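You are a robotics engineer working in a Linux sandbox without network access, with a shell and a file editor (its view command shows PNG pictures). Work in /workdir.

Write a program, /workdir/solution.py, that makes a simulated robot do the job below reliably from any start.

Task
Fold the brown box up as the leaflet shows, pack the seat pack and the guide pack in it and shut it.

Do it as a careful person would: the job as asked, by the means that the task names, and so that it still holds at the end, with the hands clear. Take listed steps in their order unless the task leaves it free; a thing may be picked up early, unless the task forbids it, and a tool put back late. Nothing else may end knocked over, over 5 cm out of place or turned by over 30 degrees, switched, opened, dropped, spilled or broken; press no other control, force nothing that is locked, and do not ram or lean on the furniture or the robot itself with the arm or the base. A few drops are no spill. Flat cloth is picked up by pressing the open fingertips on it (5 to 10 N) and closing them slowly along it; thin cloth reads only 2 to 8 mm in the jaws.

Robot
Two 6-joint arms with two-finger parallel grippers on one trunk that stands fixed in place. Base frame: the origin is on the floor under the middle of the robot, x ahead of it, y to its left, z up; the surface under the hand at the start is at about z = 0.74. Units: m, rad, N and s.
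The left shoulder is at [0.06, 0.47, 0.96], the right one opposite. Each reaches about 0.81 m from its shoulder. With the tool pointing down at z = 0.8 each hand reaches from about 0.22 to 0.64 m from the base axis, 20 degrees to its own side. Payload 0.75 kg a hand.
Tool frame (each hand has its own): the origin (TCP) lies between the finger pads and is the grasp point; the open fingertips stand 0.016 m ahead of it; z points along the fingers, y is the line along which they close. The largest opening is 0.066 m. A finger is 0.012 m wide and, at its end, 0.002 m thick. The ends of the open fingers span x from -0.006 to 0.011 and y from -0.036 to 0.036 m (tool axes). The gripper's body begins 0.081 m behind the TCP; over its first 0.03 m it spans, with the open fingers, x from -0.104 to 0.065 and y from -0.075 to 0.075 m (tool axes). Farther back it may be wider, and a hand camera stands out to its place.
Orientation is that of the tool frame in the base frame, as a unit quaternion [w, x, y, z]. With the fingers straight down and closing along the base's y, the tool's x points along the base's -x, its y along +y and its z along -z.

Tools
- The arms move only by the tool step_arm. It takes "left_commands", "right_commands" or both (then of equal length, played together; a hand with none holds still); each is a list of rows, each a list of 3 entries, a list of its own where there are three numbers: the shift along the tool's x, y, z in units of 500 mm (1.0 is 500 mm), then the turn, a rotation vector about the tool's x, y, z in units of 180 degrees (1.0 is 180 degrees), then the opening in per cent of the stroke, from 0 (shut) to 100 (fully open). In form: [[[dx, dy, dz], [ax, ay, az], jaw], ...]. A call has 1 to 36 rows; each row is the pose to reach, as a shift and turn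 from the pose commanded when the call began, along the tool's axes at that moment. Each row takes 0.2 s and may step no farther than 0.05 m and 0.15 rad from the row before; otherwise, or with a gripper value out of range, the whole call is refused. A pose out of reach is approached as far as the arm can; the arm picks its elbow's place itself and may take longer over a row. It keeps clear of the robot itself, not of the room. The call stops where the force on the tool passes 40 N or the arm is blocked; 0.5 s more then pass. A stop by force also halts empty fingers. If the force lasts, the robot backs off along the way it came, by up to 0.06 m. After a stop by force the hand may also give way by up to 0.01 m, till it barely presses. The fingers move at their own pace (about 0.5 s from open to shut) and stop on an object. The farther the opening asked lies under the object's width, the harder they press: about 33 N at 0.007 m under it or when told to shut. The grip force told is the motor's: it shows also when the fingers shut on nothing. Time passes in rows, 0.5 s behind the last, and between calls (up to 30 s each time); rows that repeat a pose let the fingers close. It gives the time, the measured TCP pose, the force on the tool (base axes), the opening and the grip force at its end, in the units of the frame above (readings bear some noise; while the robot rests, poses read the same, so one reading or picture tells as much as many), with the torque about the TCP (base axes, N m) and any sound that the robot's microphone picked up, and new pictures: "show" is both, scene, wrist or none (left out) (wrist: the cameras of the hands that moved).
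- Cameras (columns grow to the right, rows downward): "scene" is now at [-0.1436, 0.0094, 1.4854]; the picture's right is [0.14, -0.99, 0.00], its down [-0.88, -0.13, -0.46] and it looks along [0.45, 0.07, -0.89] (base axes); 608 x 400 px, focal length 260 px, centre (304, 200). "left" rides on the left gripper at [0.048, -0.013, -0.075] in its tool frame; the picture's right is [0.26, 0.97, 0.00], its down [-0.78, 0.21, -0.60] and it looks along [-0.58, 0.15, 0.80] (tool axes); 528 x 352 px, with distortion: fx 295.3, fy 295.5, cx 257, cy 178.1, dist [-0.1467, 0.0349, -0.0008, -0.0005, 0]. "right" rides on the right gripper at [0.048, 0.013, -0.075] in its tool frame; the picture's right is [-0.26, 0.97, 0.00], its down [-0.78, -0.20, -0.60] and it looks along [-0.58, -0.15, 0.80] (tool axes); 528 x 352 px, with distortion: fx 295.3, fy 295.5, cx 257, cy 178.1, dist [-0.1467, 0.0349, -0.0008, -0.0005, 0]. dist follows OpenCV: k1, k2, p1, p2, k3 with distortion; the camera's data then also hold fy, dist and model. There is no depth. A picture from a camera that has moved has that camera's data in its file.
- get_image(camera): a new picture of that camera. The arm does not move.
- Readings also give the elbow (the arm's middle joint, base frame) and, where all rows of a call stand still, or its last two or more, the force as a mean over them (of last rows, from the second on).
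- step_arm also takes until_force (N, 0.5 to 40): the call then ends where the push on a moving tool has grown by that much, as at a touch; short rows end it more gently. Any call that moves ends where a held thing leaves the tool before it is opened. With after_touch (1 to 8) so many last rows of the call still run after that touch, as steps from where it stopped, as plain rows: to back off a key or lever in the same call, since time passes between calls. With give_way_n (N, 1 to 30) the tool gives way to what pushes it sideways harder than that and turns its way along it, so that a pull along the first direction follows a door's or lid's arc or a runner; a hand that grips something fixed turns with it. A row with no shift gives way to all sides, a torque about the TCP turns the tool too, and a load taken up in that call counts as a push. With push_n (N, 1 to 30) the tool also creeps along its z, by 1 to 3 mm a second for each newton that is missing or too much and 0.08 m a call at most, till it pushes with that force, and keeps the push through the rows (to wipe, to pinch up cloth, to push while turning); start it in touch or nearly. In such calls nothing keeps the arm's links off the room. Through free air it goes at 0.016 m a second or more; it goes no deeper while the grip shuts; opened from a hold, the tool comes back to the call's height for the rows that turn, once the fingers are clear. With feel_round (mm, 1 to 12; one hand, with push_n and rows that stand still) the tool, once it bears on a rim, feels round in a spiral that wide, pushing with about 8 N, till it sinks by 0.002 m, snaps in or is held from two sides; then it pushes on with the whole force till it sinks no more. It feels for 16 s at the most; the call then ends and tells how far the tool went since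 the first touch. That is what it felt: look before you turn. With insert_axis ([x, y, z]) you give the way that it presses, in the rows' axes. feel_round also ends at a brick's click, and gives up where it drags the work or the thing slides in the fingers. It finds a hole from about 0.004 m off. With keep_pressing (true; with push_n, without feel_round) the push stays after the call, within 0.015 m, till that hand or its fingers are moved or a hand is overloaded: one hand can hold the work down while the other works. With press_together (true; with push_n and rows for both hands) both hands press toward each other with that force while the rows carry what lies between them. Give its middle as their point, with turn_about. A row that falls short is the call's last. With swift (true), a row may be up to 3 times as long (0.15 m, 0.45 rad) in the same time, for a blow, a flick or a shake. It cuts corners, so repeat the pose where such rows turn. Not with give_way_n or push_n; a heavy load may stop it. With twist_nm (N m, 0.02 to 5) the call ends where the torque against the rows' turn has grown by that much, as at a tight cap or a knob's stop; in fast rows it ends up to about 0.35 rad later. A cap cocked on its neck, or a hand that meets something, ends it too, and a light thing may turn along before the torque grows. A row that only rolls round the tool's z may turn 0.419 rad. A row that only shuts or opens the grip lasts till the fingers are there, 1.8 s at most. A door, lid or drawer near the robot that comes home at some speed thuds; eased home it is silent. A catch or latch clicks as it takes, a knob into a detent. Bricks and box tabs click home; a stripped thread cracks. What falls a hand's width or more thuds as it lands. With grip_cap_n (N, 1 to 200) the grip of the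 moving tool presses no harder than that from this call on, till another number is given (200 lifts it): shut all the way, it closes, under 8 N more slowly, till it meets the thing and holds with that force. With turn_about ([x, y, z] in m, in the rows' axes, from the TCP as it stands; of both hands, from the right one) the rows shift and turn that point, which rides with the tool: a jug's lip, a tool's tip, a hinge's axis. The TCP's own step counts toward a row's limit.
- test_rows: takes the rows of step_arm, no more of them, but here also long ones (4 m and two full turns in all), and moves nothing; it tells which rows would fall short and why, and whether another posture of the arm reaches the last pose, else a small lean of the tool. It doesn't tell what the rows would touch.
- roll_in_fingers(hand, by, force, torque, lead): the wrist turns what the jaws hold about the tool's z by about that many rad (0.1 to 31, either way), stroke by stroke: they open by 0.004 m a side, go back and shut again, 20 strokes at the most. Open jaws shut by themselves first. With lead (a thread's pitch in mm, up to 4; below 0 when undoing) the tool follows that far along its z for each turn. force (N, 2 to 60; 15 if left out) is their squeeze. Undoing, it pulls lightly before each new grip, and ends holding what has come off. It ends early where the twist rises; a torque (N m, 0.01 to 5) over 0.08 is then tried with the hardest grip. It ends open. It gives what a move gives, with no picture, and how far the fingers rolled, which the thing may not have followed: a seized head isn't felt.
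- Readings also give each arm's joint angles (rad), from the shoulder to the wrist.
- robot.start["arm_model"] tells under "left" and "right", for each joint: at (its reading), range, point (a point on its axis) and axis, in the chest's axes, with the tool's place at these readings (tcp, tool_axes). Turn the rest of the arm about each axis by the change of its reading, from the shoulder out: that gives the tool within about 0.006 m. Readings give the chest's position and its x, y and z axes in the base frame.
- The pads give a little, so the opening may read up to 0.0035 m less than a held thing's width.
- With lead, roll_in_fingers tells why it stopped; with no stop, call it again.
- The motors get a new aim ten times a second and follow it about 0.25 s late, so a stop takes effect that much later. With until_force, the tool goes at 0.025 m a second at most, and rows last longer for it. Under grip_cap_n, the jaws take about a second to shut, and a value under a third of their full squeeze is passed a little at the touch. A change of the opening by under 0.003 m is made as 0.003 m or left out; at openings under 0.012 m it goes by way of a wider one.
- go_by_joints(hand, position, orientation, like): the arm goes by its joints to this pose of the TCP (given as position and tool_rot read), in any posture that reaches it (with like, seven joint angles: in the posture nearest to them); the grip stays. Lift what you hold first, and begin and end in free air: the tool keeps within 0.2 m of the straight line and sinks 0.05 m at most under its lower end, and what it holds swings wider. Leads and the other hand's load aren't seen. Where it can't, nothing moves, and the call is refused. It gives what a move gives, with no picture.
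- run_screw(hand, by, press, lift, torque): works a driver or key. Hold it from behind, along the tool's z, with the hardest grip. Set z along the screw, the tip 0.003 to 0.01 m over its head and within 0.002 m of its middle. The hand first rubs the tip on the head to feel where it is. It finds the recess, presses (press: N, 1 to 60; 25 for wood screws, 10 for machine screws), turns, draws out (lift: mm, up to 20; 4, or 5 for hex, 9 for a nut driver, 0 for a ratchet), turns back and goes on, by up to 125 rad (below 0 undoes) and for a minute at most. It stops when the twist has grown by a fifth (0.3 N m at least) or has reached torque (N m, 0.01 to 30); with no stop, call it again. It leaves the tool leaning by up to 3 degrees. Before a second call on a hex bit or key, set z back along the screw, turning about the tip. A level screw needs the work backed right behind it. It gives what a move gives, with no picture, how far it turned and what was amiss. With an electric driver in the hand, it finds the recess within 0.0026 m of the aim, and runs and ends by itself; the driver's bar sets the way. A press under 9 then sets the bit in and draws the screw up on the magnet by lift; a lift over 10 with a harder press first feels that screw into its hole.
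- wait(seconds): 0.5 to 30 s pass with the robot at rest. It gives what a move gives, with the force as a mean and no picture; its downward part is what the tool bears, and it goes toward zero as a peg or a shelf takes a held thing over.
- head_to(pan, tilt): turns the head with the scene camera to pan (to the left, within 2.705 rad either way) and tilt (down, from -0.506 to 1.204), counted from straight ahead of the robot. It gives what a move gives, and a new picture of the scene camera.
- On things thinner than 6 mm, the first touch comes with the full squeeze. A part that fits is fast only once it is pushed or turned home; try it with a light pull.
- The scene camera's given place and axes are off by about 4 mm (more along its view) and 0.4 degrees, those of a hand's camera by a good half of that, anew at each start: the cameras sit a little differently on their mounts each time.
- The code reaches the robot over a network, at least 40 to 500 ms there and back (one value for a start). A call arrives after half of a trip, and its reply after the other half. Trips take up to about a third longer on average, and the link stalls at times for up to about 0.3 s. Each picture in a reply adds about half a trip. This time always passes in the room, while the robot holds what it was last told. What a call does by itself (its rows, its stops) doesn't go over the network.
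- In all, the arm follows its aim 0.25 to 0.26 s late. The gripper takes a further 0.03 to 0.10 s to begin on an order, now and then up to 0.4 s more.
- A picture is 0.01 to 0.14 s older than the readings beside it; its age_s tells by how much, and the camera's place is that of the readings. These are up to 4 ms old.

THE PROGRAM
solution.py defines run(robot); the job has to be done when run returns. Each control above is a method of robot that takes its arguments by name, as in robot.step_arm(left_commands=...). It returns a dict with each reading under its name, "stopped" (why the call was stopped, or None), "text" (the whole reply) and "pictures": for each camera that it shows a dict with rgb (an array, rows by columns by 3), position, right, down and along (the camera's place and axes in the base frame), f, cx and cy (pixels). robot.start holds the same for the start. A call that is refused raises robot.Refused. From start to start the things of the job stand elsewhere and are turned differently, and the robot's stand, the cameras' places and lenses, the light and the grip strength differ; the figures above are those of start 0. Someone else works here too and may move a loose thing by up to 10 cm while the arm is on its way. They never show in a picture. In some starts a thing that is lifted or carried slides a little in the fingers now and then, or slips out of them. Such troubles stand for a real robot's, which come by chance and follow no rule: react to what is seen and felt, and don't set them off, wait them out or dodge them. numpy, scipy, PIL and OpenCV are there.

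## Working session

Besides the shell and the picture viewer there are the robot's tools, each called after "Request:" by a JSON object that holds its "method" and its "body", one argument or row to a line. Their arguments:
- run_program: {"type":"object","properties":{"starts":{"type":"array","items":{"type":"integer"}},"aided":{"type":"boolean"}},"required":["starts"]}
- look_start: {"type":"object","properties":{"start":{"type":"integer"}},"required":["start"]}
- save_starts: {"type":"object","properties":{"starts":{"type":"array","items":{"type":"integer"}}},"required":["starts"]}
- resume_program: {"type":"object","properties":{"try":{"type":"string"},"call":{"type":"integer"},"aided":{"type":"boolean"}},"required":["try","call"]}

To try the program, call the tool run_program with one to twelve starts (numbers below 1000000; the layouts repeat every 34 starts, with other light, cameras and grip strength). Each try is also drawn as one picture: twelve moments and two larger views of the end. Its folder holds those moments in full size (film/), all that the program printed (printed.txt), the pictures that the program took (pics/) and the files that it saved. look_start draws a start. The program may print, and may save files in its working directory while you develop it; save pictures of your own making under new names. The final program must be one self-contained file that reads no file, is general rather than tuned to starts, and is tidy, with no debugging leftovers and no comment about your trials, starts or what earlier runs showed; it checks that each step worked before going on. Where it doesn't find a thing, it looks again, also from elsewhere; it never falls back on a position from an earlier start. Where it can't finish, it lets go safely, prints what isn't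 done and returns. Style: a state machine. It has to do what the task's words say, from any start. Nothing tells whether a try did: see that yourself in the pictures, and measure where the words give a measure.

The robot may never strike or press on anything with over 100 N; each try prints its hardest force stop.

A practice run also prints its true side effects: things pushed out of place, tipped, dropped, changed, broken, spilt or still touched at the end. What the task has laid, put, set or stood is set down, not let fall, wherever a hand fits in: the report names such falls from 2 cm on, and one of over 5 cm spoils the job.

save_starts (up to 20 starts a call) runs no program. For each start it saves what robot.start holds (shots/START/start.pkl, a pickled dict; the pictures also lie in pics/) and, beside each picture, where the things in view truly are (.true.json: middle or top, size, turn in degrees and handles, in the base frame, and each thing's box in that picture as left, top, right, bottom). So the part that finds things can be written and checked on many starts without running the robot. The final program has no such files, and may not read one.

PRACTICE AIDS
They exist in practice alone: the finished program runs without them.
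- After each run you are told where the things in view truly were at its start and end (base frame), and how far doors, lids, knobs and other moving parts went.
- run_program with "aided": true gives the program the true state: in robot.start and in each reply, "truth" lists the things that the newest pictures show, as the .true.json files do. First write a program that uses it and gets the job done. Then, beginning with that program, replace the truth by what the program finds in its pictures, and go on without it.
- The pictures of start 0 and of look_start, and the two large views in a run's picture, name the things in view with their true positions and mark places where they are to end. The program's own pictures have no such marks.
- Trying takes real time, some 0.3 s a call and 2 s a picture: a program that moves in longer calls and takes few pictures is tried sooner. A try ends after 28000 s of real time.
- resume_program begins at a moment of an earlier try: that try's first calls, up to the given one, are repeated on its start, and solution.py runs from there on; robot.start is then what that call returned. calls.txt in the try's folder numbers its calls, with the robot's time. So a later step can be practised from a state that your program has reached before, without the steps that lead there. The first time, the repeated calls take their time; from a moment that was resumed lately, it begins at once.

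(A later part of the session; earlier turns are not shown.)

```bash
cd /workdir && sed -n 150,230p src/f_job.py; cat src/e_bench.py
```

```text
        path = hand.path()
        path.to(np.r_[path.p[:2], max(path.p[2], TABLE + .037)], step=.008)
        path.swing(np.r_[(path.p + p)[:2] / 2, TABLE + .007 + height], R, 0).to(np.r_[p[:2], path.p[2]]).play(laden=True)

    def set_down(self, hand, p, R, widths):
        path = hand.path()
        path.to(np.r_[p[:2], path.p[2]], R).to(p, step=.006).to(force=-Z * 3).stay(2).play(laden=True)
        self.check_grip(hand, widths)
        hand.path().to().stay(3, opening(widths[1] + 6)).by(Z * .075, step=.012).play()

    def turn_blank(self):
        """Bring the blank's front wall round to the left, where the table leaves most room for that."""
        box = self.box
        if abs(wrap(box['yaw'], 180)) > 70:
            room = self.sight.clearance(self.rig.look(SCENE), box)
            usable = (PLAN[..., 0] > .36) & (PLAN[..., 0] < .48) & (PLAN[..., 1] > -.52) & (PLAN[..., 1] < -.15)
            spot = PLAN[usable][np.argmax(np.minimum(room, .26)[usable] + .02 * PLAN[usable][:, 1])]
            for yaw in np.linspace(wrap(box['yaw'], 180), 0, 4):
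                self.slide((*(spot + spin(Z, yaw) @ Y * -CENTROID * 1e-3)[:2], yaw), 2)
        return 'raise_sides'

    def raise_sides(self):
        for end in (1, -1):
            name = 'side' + END[end]
            for _ in range(8):
                if self.box[name] > 76:
                    break
                self.slide((.4, -.11, 0), 1.5)
                self.pinch(end)
            else:
                raise Trouble('a side does not stay up')
        return 'fold_ears'

    def pinch(self, end):
        """One stroke at a side. The last bends it far over and holds it, for card springs back."""
        hand, box, name = self.right, self.box, 'side' + END[end]

        def plan():
            pinch = Pinch(box, end)
            return pinch.row(pinch.tip, pinch.wide)[:2]
        last, down = box[name] > 45, 17
        most, cap = (4, 8) if box[name] > 5 else (7, 10.5)
        path, p = self.approach(hand, box, plan, opening(Pinch(box, end).wide), .03 + .043 * sind(box[name]), grip_cap_n=cap)
        pinch = Pinch(box, end)
        path.to(p + Z * .01, jaw=opening(pinch.wide), step=.008).to(p, step=.005)
        path.through(pinch.row(pinch.tip, pinch.wide, down * k) for k in (.3, .6, 1, 1)).play()
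        pinch.origin[2] += hand.pose()[0][2] - p[2]
        down += np.clip(19 - hand.load[2], 0, 7)
        box.shapes = [{name: angle} for angle in np.arange(max(box[name], 0), 100, 20)]

        def row(tip, angle, share=1.):
            push = min(most, max(4, most - (tip - 10) / 2.5)) * np.clip((45 - angle + tip) / 20, 0, 1)
            return pinch.row(tip, pinch.gap(angle, tip), down, push * share, np.clip((60 - angle + tip) / 3, 1, 16) * share)
        sticking, sliding = pinch.course(141 if last else 115)
        hand.path().add(*pinch.row(pinch.tip, pinch.wide - 3, down)).through(
            row(*sticking[0], share) for share in (0, .3, .8, 1, 1, 1)).play()
        for part, force in ((sticking[:8], cap), (sticking[8:], 8), (sliding, 13)):
            if part:
                hand.path().through(row(*point) for point in part).play(grip_cap_n=force)
        if last:
            self.rig.wait(30)
        tip = sticking[-1][0]
        path = hand.path().through(pinch.row(tip, gap, down * .6) for gap in steps(hand.width + 2, 68, 4))
        path.through(pinch.row(tip, 68, down * k, up=up) for k, up in ((.6, 0), (.3, 0), (0, 3), (0, 12), (0, 30), (0, 50)))
        path.by(Z * .03).to(R=pinch.R).play()
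        ears = {edge + ' ear' + END[end]: 5 for edge in ('front', 'back')}
        self.see(box, hand, shift=.02, turn=4, creases=ears)

    def crease(self, name, spot, grip, top, back=.035, others=lambda angle: {}):
        """Grip a panel by its faces, bend it far over, hold it there and bring it to where it will stay."""
        hand, box, rest = self.right, self.box, .59 * top

        def pose(angles):
            bent = box.but(angles)
            return bent.at(*spot, on=name), bent.frame(name)[0] @ grip
        self.grip(hand, box, lambda: pose({}), ON_CARD, back=back)
        box.shapes = [{name: angle} for angle in np.linspace(box[name], rest, 4)]
        hand.path().through(pose({name: angle, **others(angle)}) for angle in steps(box[name], top, 6.5)).stay(1).play()
        self.check_grip(hand, ON_CARD)
        self.rig.wait(10)
        bent = {name: top, **others(top)}


# ---------------------------------------------------------------- skills

class Bench:
    """The robot at its table: finding things, going to them, gripping them and moving the box about."""

    def __init__(self, robot):
        self.rig = Rig(robot)
        self.left, self.right = self.hands = self.rig.hands[LEFT], self.rig.hands[RIGHT]
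        self.box = Thing('brown box', blank_panels(), (1, 0))
        self.packs = [pack('seat pack', 78, 42, 24, (-1, -2)), pack('guide pack', 60, 46, 20, (1, 1))]
        self.sight = Sight(self.rig.hands, [self.box] + self.packs)

    # Looking

    def see(self, thing, *hands, shift=.002, turn=1., creases=(), yaws=(0,)):
        """Fit a thing, near where it was, to new pictures from the head and these hands."""
        views = [self.rig.look(camera) for camera in [SCENE] + [hand.name for hand in hands]]
        self.sight.loosen(thing, shift, turn, creases)
        guesses = [{**shape, 'yaw': thing['yaw'] + yaw} for yaw in yaws for shape in thing.shapes]
        if shift > .01:
            guesses = self.sight.search(thing, views[0], guesses)[:5]
        if not self.sight.fit(thing, views, guesses):
            self.sight.known.discard(thing)
            raise Trouble('the %s is not where it was' % thing.name)
        self.sight.known.add(thing)

    def find(self, thing):
        """Search the whole table for a thing, from the head and, failing that, from elsewhere."""
        for camera, pan in ((SCENE, None), (SCENE, .25), (SCENE, -.25), (LEFT, 0), (RIGHT, None)):
            if pan is not None:
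                self.rig.call('head_to', pan=pan, tilt=1.1)
                self.sight.remount(SCENE)
            if camera != SCENE:
                self.watch(self.rig.hands[camera])
            if self.sight.locate(thing, self.rig.look(camera)):
                return
        raise Trouble('the %s is not to be seen' % thing.name)

    def survey(self, shift=.005, turn=3., **options):
        """Take both hands off the box and measure it with all three cameras."""
        for hand in self.hands:
            self.watch(hand)
        self.see(self.box, *self.hands, shift=shift, turn=turn, **options)

    # Going about

    def headroom(self, hand):
        """The height at which a hand passes over all that stands up on its side of the box."""
        corners = np.vstack([self.box.but(shape).corners() for shape in self.box.shapes])
        if hand is self.left:
            corners = corners[self.box.local(corners)[:, 1] > -75]
        return max(corners[:, 2].max(), TABLE + .02) + .045

    def travel(self, hand, p, R, jaw=100, **options):
        hand.travel(p, R, jaw, self.headroom(hand), **options)

    def park(self, hand):
        """Out of the head's view."""
        hand.jump(np.array([.3, hand.side * .42, 1.]), leaning(-hand.side * 30, 0))

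    def watch(self, hand):
        """Clear of the box, with the hand's camera on it."""
        y = hand.side * np.clip(hand.side * self.box['y'] + .32, .15, .45)
        p = np.array([.34, y, .94])
        if norm(hand.aim()[0] - p) > .02:
            self.travel(hand, p, leaning(-hand.side * 75, 0))

    def approach(self, hand, thing, plan, jaw, back=.04, **options):
        """Go to just short of a planned pose and look again. Gives the pose as it is planned now."""
        p, R = plan()
        self.travel(hand, p - R[:, 2] * back, R, jaw, **options)
        self.see(thing, hand)
        p, R = plan()
        return hand.path().to(p - R[:, 2] * back * .75, R), p

    def press(self, hand, plan, force):
        """Press both open fingertips down. On flat card that tells how high they truly are."""
        path, p = self.approach(hand, self.box, plan, 100)
        path.to(p + Z * .012).to(p, step=.005).to(force=-Z * force).stay(1).play()
        miss = hand.pose()[0][2] - p[2]
        if abs(miss) > .008:
            raise Trouble('the %s fingertips are not on the card' % hand.name)
        if p[2] < TABLE + .01:
            self.sight.touch(hand, miss)
            hand.goal = hand.q

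    def lift(self, hand, height=.07):
        hand.path().to(*hand.pose()).by(Z * .01, step=.005).by(Z * (height - .01)).play()

    def grip(self, hand, thing, plan, width, jaw=45, back=.04, cap=25):
        path, p = self.approach(hand, thing, plan, jaw, back, grip_cap_n=cap)
        path.to(p, step=.01).stay(7, jaw=0).play()
        self.check_grip(hand, width)

    def check_grip(self, hand, width):
        if not width[0] < hand.width < width[1]:
            raise Trouble('the %s hand reads a width of %.1f mm' % (hand.name, hand.width))

    def release(self, hand, jaw=35, back=.05):
        hand.path().to().stay(3, jaw).back(back, step=.012).play()

    # Moving the box

    def on_floor(self, u, v, azimuth, tilt):
        """A plan for fingertips on the card, in the box's own axes."""
        return lambda: (self.box.at(u, v, 1 + 5.7 * abs(sind(tilt))), self.box.R @ leaning(azimuth, tilt))

    def lies_at(self, place, tolerance=1.):
        box = self.box
        miss = box['x'] - place[0], box['y'] - place[1], wrap(box['yaw'] - place[2], 180)
        return (np.abs(miss) < np.array([.01, .02, 5]) * tolerance).all()

    def slide(self, place, tolerance=1.):
        """Drag the box to a place (x, y, yaw) with the right hand's fingertips."""
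        box, hand = self.box, self.right
        for _ in range(4):
            if self.lies_at(place, tolerance):
                return
            goal, v = box.placed(*place), -10 if box['side+'] > 45 else CENTROID
            plans = [self.on_floor(0, v, azimuth, tilt) for tilt in (10, 0, 20, 30) for azimuth in (90, 0, 180, 270)]
            plan = max(plans, key=lambda plan: min(hand.margin([plan(), box.carried(plan(), goal)]), .25))
            self.press(hand, plan, 15)
            for _ in range(3):
                self.drag(hand, goal)
                if self.lies_at(place, .7 * tolerance) or hand.margin([box.carried(hand.pose(), goal)]) < .15:
                    break
            self.lift(hand)
            self.see(box, hand, shift=.004, turn=2)
        if not self.lies_at(place, 2 * tolerance):
            raise Trouble('the box does not slide to its place')

    def drag(self, hand, goal):
        """Card follows a turn of the fingertips only while it slides, so they go to and fro as they turn."""
        box, (p0, R0), down = self.box, hand.pose(), hand.force[:3]
        shift, turn = box.carried((p0, R0), goal)[0] - p0, wrap(goal['yaw'] - box['yaw'], 180)
        strokes = int(max(abs(turn) / 18 - norm(shift) / .15 + .8, 0))
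        path, across = hand.path(), unit(R0[:, 0] * [1, 1, 0])
        across *= -np.sign((spin(Z, turn / 2) @ across) @ [.5, 1, 0])
        for k in steps(0, 1, 1 / (norm(shift) / .01 + 14 * strokes + 2)):
            p = p0 + shift * k + spin(Z, turn * k) @ across * .035 * (1 - cosd(360 * strokes * k))
            path.add(p, spin(Z, turn * k) @ R0, force=down + .35 * norm(down) * (p - path.p) / (norm(p - path.p) + .001))
        path.stay(1).play()
        hand.path().to(*hand.pose(), force=down).stay(1).play()
        box.follow((p0, R0), hand.pose())
        self.see(box, shift=.02, turn=3 + abs(turn) / 2, yaws=-turn * steps(-.1, 1, 6 / max(abs(turn), 6)))

    def clamp(self, hand, u, tilt):
        """Grip the double front wall from above."""
        def plan():
            return self.box.at(u, 68.2, 22 + 5.5 * abs(sind(tilt))), self.box.R @ leaning(0, tilt)
        self.grip(hand, self.box, plan, (6.5, 11), jaw=50, cap=200)

    def steer(self, hand, place):
        """Take the clamped box to a place and hold it down there."""
        box, start = self.box, hand.pose()
        hand.path().to(*box.carried(hand.aim(), box.placed(*place)), step=.012, turn=.06).to(force=-Z * 6).stay(1).play()
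        box.follow(start, hand.pose())
        self.check_grip(hand, (6.5, 11))
```

```bash
cd /workdir && cat src/d_rig.py src/b_arm.py
```

```text
# ---------------------------------------------------------------- moving

class Path:
    """Rows for one hand: the pose of its fingertips, their opening and the force that they exert."""

    def __init__(self, hand):
        self.hand, self.rows = hand, []
        (self.p, self.R), self.jaw, self.force = hand.aim(), hand.jaw, hand.force

    def add(self, p, R, jaw=None, force=FREE):
        self.p, self.R, self.jaw, self.force = p, R, self.jaw if jaw is None else jaw, wrench(force)
        self.rows.append((p, R, self.jaw, self.force))
        return self

    def through(self, rows):
        for row in rows:
            self.add(*row)
        return self

    def stay(self, count, jaw=None):
        return self.through([(self.p, self.R, jaw, self.force)] * count)

    def to(self, p=None, R=None, jaw=None, force=FREE, step=.02, turn=.1):
        """A straight line, along which the force changes too."""
        p0, R0, force0 = self.p, self.R, self.force
        shift, twist = FREE if p is None else p - p0, FREE if R is None else rotvec(R @ R0.T)
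        change = wrench(force) - force0
        rows = max(norm(shift) / step, norm(twist) / turn, norm(change) / 4, .1)
        return self.through((p0 + shift * k, turned(twist * k) @ R0, jaw, force0 + change * k)
                            for k in steps(0, 1, 1 / rows))

    def by(self, shift, **options):
        return self.to(self.p + shift, **options)

    def back(self, distance, **options):
        return self.by(-self.R[:, 2] * distance, **options)

    def swing(self, p, R, jaw):
        """A straight line on which the hand turns the way round that its joints allow."""
        hand, p0 = self.hand, self.p
        first, last = hand.reach(self.p, self.R, hand.goal), hand.reach(p, R)
        rows = max(np.abs(last - first).max() / .12, norm(p - self.p) / .035, .1)
        return self.through((p0 + (p - p0) * k, hand.pose(first + (last - first) * k)[1], jaw)
                            for k in steps(0, 1, 1 / rows))

    def play(self, free=False, laden=False, **options):
        """The robot stops both hands when card slides out from between the fingers, and when the
        joints' friction and a firm press add up to its limit. Neither is a fault: the rest is
        played all the same, after a stop by force more lightly."""
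        hand, other = self.hand, self.hand.other
        rows, before, held = self.rows, hand.q, other.path().stay(1).rows
        for stops in range(5):
            both = {hand: rows, other: held} if stops and held[0][3].any() else {hand: rows}
            stop = hand.rig.send(both, **({} if stops else options))
            if not stop:
                return hand.learn(before) if free and not stops else None
            row, reason = stop
            pressing = max(norm(force[:3]) for *_, force in rows[max(row - 2, 0):row + 1] + held) > 8
            if not ('left the tool' in reason and not laden or 'force' in reason and pressing):
                break
            ease = .85 if 'force' in reason else 1
            rows = [(*place, force * ease) for *place, force in rows[max(row - 2, 0):]]
        raise Trouble(reason)


class Hand(Arm):
    """An arm that can be moved."""

    def __init__(self, rig, name):
        super().__init__(rig.robot.start, name)
        self.rig, self.side = rig, 1 if name == LEFT else -1

    @property
    def other(self):
        return self.rig.hands[RIGHT if self.name == LEFT else LEFT]

    def path(self):
        return Path(self)

    def jump(self, p, R):
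        """Go by the joints through free air. The robot and this program then agree on the command."""
        q = self.reach(p, R)
        command = self.chain.forward(q - self.slack(q)[0])[:2]
        x, y, z, w = Rotation.from_matrix(command[1]).as_quat().tolist()
        for _ in range(3):
            reply = self.rig.call('go_by_joints', hand=self.name, position=command[0].tolist(),
                                  orientation=[w, x, y, z], like=np.insert(q, 2, 0).tolist())
            if not reply['stopped']:
                self.settle()
                self.command, self.goal = command, q
                return
        raise Trouble('the %s hand was stopped: %s' % (self.name, reply['stopped']))

    def split(self, commands):
        """The same way in steps that the robot takes, each with the number of its row."""
        out, (p0, R0) = [], self.command
        for row, (p, R, jaw) in enumerate(commands):
            twist = rotvec(R @ R0.T)
            count = max(norm(p - p0) / .049, norm(twist) / .148, .1)
            out += [(p0 + (p - p0) * k, turned(twist * k) @ R0, jaw, row) for k in steps(0, 1, 1 / count)]
            p0, R0 = p, R
        return out

    def relative(self, commands):
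        """These commands as the robot wants them. The last is the hand's command from now on."""
        (p0, R0), self.command, self.jaw = self.command, commands[-1][:2], commands[-1][2]
        return [[((p - p0) @ R0 / .5).tolist(), (rotvec(R0.T @ R) / np.pi).tolist(), float(jaw)]
                for p, R, jaw, _ in commands]

    def track(self, rows, lead=FREE, chunk=3):
        """Play rows a few at a time; a lead over them takes up what the fingertips lag. Gives that lead."""
        for i in range(0, len(rows), chunk):
            part = rows[i:i + chunk]
            self.path().through((p + lead, *rest) for p, *rest in part).play()
            lead = lead + .7 * (part[-1][0] - self.pose()[0])
            lead = lead * .02 / max(norm(lead), .02)
        return lead

    def travel(self, p, R, jaw, height, **options):
        """Up to this height, across and down. Wide turns of the wrist are made on the hand's own side."""
        def raised(point):
            return np.r_[point[:2], max(point[2], height)]

        def aside(point):
            return np.array([point[0], self.side * max(self.side * point[1], .18), max(point[2], height + .04)])
        path = self.path()
        path.to(raised(path.p))
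        if np.abs(self.reach(p, R) - self.goal)[3:].max() > .5:
            path.to(aside(path.p), step=.035).swing(aside(p), R, jaw)
        path.to(raised(p), R, jaw, step=.035).to(p).play(free=True, **options)


class Rig:
    """The robot with its hands, cameras and microphone."""

    def __init__(self, robot):
        self.robot, self.clicks = robot, 0
        self.hands = {name: Hand(self, name) for name in HANDS}

    def call(self, tool, **arguments):
        try:
            reply = getattr(self.robot, tool)(**arguments)
        except self.robot.Refused as refusal:
            raise Trouble('%s was refused: %s' % (tool, refusal))
        if 'left_position' in reply:
            for hand in self.hands.values():
                hand.read(reply)
                if reply['stopped']:
                    hand.settle()
        self.clicks += reply['text'].count('click')
        return reply

    def send(self, rows, **options):
        """Play the rows of one hand or of both. If that is stopped, gives the first hand's row and why."""
        plans = {hand: hand.split(hand.commands(rows[hand])) for hand in rows}
        count = max(map(len, plans.values()))
        plans = {hand: plan + plan[-1:] * (count - len(plan)) for hand, plan in plans.items()}
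        for first in range(0, count, 36):
            parts = {hand.name + '_commands': hand.relative(plan[first:first + 36]) for hand, plan in plans.items()}
            reply = self.call('step_arm', **parts, **options)
            if reply['stopped']:
                row = re.search(r'in row (\d+)', reply['stopped'])
                at = min(first + (int(row[1]) if row else 36), count) - 1
                return next(iter(plans.values()))[at][3], reply['stopped']
            if 'out of reach' in reply['text']:
                raise Trouble('a pose is out of reach')
        return None

    def look(self, camera):
        return View(camera, self.call('get_image', camera=camera)['pictures'][camera], self.hands.get(camera))

    def wait(self, seconds):
        self.call('wait', seconds=seconds)

# ---------------------------------------------------------------- the arms

JOINTS = [0, 1, 3, 4, 5, 6]                                # readings that belong to real joints
STIFFNESS = np.array([135., 215., 220., 30., 68., 20.])    # of the joints, N m per rad
STICKING = np.array([1, .2, .5, 1, 1, 1])                  # share of their friction met while pressing
SAG = .68                                                  # share of their mean lag that is due to weight
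TIP = np.array([0.003, 0, 0.0172])                         # middle of the fingertips in the tool frame
FINGER = [(0, (-6, 5), (0, 2)), (-48, (-21, 14), (3, 23)), (-70, (-31, 24), (5, 27)), (-97, (-25, 15), (6, 27))]


def wrench(force):
    return np.r_[force, np.zeros(6 - len(force))]


def opening(gap):
    """Per cent of the stroke that leaves this many millimetres between the fingertips."""
    return float(np.clip((gap - 2) / .66, 0, 100))


class Chain:
    """Forward and inverse kinematics of one arm."""

    def __init__(self, start, hand):
        model = start['arm_model'][hand]
        chest, A = np.array(start['chest position']), np.array(start['chest axes']).T
        self.zero, self.limits = np.array(model['at'])[JOINTS], np.array(model['range'])[JOINTS]
        self.points = np.array(model['point'])[JOINTS] @ A.T + chest
        self.axes = np.array([unit(axis) for axis in np.array(model['axis'])[JOINTS] @ A.T])
        self.tcp, self.tool = A @ model['tcp'] + chest, orthonormal(np.array(model['tool_axes']) @ A.T)
        p, R, points, axis = self.forward(np.zeros(6))
        up = axis[0] * np.sign(axis[0][2])
        self.mount = axes(up, np.cross(axis[1], up))
        self.signs = np.sign([axis[0] @ up, 1, axis[2] @ axis[1], axis[3] @ up, axis[4] @ axis[1], axis[5] @ up])
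        self.shoulder, self.hand, self.rest = points[1], R.T @ (p - points[4]), self.mount.T @ R
        elbow = self.mount.T @ (points[2] - points[1])
        self.upper, self.fore = norm(elbow), norm(points[4] - points[2])
        self.bend = np.arctan2(elbow[0], elbow[2])

    def forward(self, q):
        """The TCP's pose, and a point on each joint's axis and that axis."""
        R, t, points, axis = np.eye(3), np.zeros(3), [], []
        for point, direction, angle in zip(self.points, self.axes, q - self.zero):
            points.append(R @ point + t)
            axis.append(R @ direction)
            turn = turned(axis[-1] * angle)
            R, t = turn @ R, turn @ (t - points[-1]) + points[-1]
        return R @ self.tcp + t, R @ self.tool, np.array(points), np.array(axis)

    def jacobian(self, q, offset=FREE):
        p, R, points, axis = self.forward(q)
        return np.vstack([np.cross(axis, p + R @ offset - points).T, axis.T])

    def inverse(self, p, R, near=None):
        """Joint angles for a pose of the TCP, and by how much they miss it."""
        wrist = self.mount.T @ (p - R @ self.hand - self.shoulder)
        a, b = self.upper, self.fore
        d = min(norm(wrist), a + b)
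        pan, slope = np.arctan2(wrist[1], wrist[0]), np.arctan2(np.hypot(*wrist[:2]), wrist[2])
        upper = slope - np.arccos(np.clip((a * a + d * d - b * b) / (2 * a * d), -1, 1))
        fore = slope + np.arccos(np.clip((b * b + d * d - a * a) / (2 * b * d), -1, 1))
        M = turned(-Y * fore) @ turned(-Z * pan) @ self.mount.T @ R @ self.rest.T
        twist, pitch, roll = np.arctan2(M[1, 2], M[0, 2]), np.arccos(np.clip(M[2, 2], -1, 1)), np.arctan2(M[2, 1], -M[2, 0])
        options = [wrap(np.array([pan, upper - self.bend, fore - upper + self.bend, twist + flip, pitch * sign, roll + flip]))
                   * self.signs for flip, sign in ((0, 1), (np.pi, -1))]
        if near is None:
            q = min(options, key=lambda c: abs(c[3]) + 9 * (abs(c[5]) > 3))
        else:
            q = min(options, key=lambda c: np.abs(wrap(c - near)).sum())
        beyond = np.maximum(np.maximum(self.limits[:, 0] - q, q - self.limits[:, 1]), 0).sum()
        return q, norm(wrist) - d + .2 * beyond


class Arm:
    """One arm: its readings, its last command, and how both differ from where its fingertips are."""

    def __init__(self, start, name):
        self.name, self.chain = name, Chain(start, name)
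        self.offset = np.zeros(6)                                   # true joint angles less their readings
        self.low = np.radians([-.25, 0, -.2, -.3, -.3, -.4])        # how far the joints rest from their aims
        self.high = np.radians([.25, .5, .8, .3, .35, .4])
        self.read(start)
        self.jaw = 100.
        self.settle()

    def read(self, reply):
        w, x, y, z = reply[self.name + '_tool_rot']
        place, turn = np.array(reply[self.name + '_position']), Rotation.from_quat([x, y, z, w]).as_matrix()
        self.width, self.load = reply[self.name + '_width'] * 1e3, np.array(reply[self.name + '_contact_force'])
        q = np.array(reply[self.name + '_joint angles'])[JOINTS]
        p, R = self.chain.forward(q)[:2]
        weight = np.repeat([1e4, 7e2], 3)
        error = np.r_[place - p, rotvec(turn @ R.T)]
        A = np.vstack([self.chain.jacobian(q) * weight[:, None], np.eye(6) * 1e3])
        self.q = q + np.linalg.lstsq(A, np.r_[weight * error, np.zeros(6)], rcond=None)[0]

    def settle(self):
        """After a stop the robot commands the measured pose, raised by the arm's sag."""
        self.command = self.chain.forward(self.q - SAG * self.slack(self.q)[0])[:2]
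        self.goal, self.drag, self.force = self.q, np.zeros(6), np.zeros(6)

    def pose(self, q=None):
        """Where the fingertips truly are."""
        p, R = self.chain.forward((self.q if q is None else q) + self.offset)[:2]
        return p + R @ TIP, R

    def aim(self):
        return self.pose(self.goal)

    def solve(self, p, R, near=None):
        q, miss = self.chain.inverse(p - R @ TIP, R, None if near is None else near + self.offset)
        return q - self.offset, miss

    def reach(self, p, R, near=None):
        q, miss = self.solve(p, R, near)
        if miss > 1e-3:
            raise Trouble('the %s hand cannot reach %s' % (self.name, p.round(3)))
        return q

    def reach_of(self, p, R):
        """How far the wrist is from the shoulder."""
        return norm(p - R @ (TIP + self.chain.hand) - self.chain.shoulder)

    def margin(self, poses):
        """How far (rad) a path keeps from the joints' limits and from a stretched wrist."""
        q, worst = None, 1.
        for p, R in poses:
            last, (q, miss) = q, self.solve(p, R, q)
            room = np.minimum(q - self.chain.limits[:, 0], self.chain.limits[:, 1] - q).min()
            jump = 0 if last is None else np.abs(q - last).max()
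            worst = min(worst, room - 20 * miss, abs(q[4]) - .15, 2 - jump)
        return worst

    def slack(self, q):
        """Middle and half width of the lag that sag and friction leave in each joint."""
        chain, high = self.chain, self.high.copy()
        high[1] += .077 * (chain.upper * np.sin(q[1] + chain.bend) + chain.fore * np.sin(q[1] + q[2]))
        return (self.low + high) / 2, (high - self.low) / 2

    def commands(self, rows):
        """The TCP commands that bring the fingertips through these rows with their forces."""
        q, out = self.goal if self.force.any() else self.q, []
        for p, R, jaw, force in rows:
            last, q = q, self.reach(p, R, q)
            if force[2] < -7:
                self.drag = np.clip((q - last) / np.radians(.3), -1, 1) * STICKING
            else:
                self.drag = np.clip(self.drag + (q - last) / np.radians(.12), -1, 1)
            middle, half = self.slack(q)
            spring = self.chain.jacobian(q + self.offset, TIP).T @ wrench(force) / STIFFNESS
            out.append((*self.chain.forward(q - middle + self.drag * half + spring)[:2], jaw))
        self.goal, self.force = q, wrench(rows[-1][3])
        return out

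    def learn(self, before):
        """After a move through free air, note how far each joint that moved has lagged."""
        middle, half = self.slack(self.q)
        lag = self.q - self.chain.inverse(*self.command, self.q)[0] - middle + self.drag * half
        moved = (self.goal - before) * self.drag > np.radians(.6)
        for j in np.flatnonzero(moved & (np.abs(self.drag) == 1)):
            if j not in (3, 5) or abs(self.q[4]) > .5:
                (self.low if self.drag[j] > 0 else self.high)[j] += .3 * np.clip(lag[j], -.005, .005)

    def solids(self):
        """The hand's parts as convex solids in the base frame."""
        half, camera = self.width / 2, 13 if self.name == RIGHT else -13
        parts = [np.vstack([cuboid(xs, [s * (half + y) for y in ys], [z]) for z, xs, ys in FINGER[i:i + 2]])
                 for s in (1, -1) for i in range(3)]
        parts += [cuboid((-34, 24), (-75, 75), (-130, -97)), cuboid((-109, -30), (-24, 24), (-158, -106)),
                  cuboid((-35, 25), (-27, 27), (-235, -130)), cuboid((24, 60), (camera - 11, camera + 11), (-102, -82))]
        p, R = self.pose()
        return [part @ R.T * 1e-3 + p for part in parts]

    def links(self):
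        points, block = self.chain.forward(self.q + self.offset)[2], cuboid(*[(-.035, .035)] * 3)
        return [np.r_[block + points[i], block + points[j]] for i, j in ((1, 2), (2, 4))]
```

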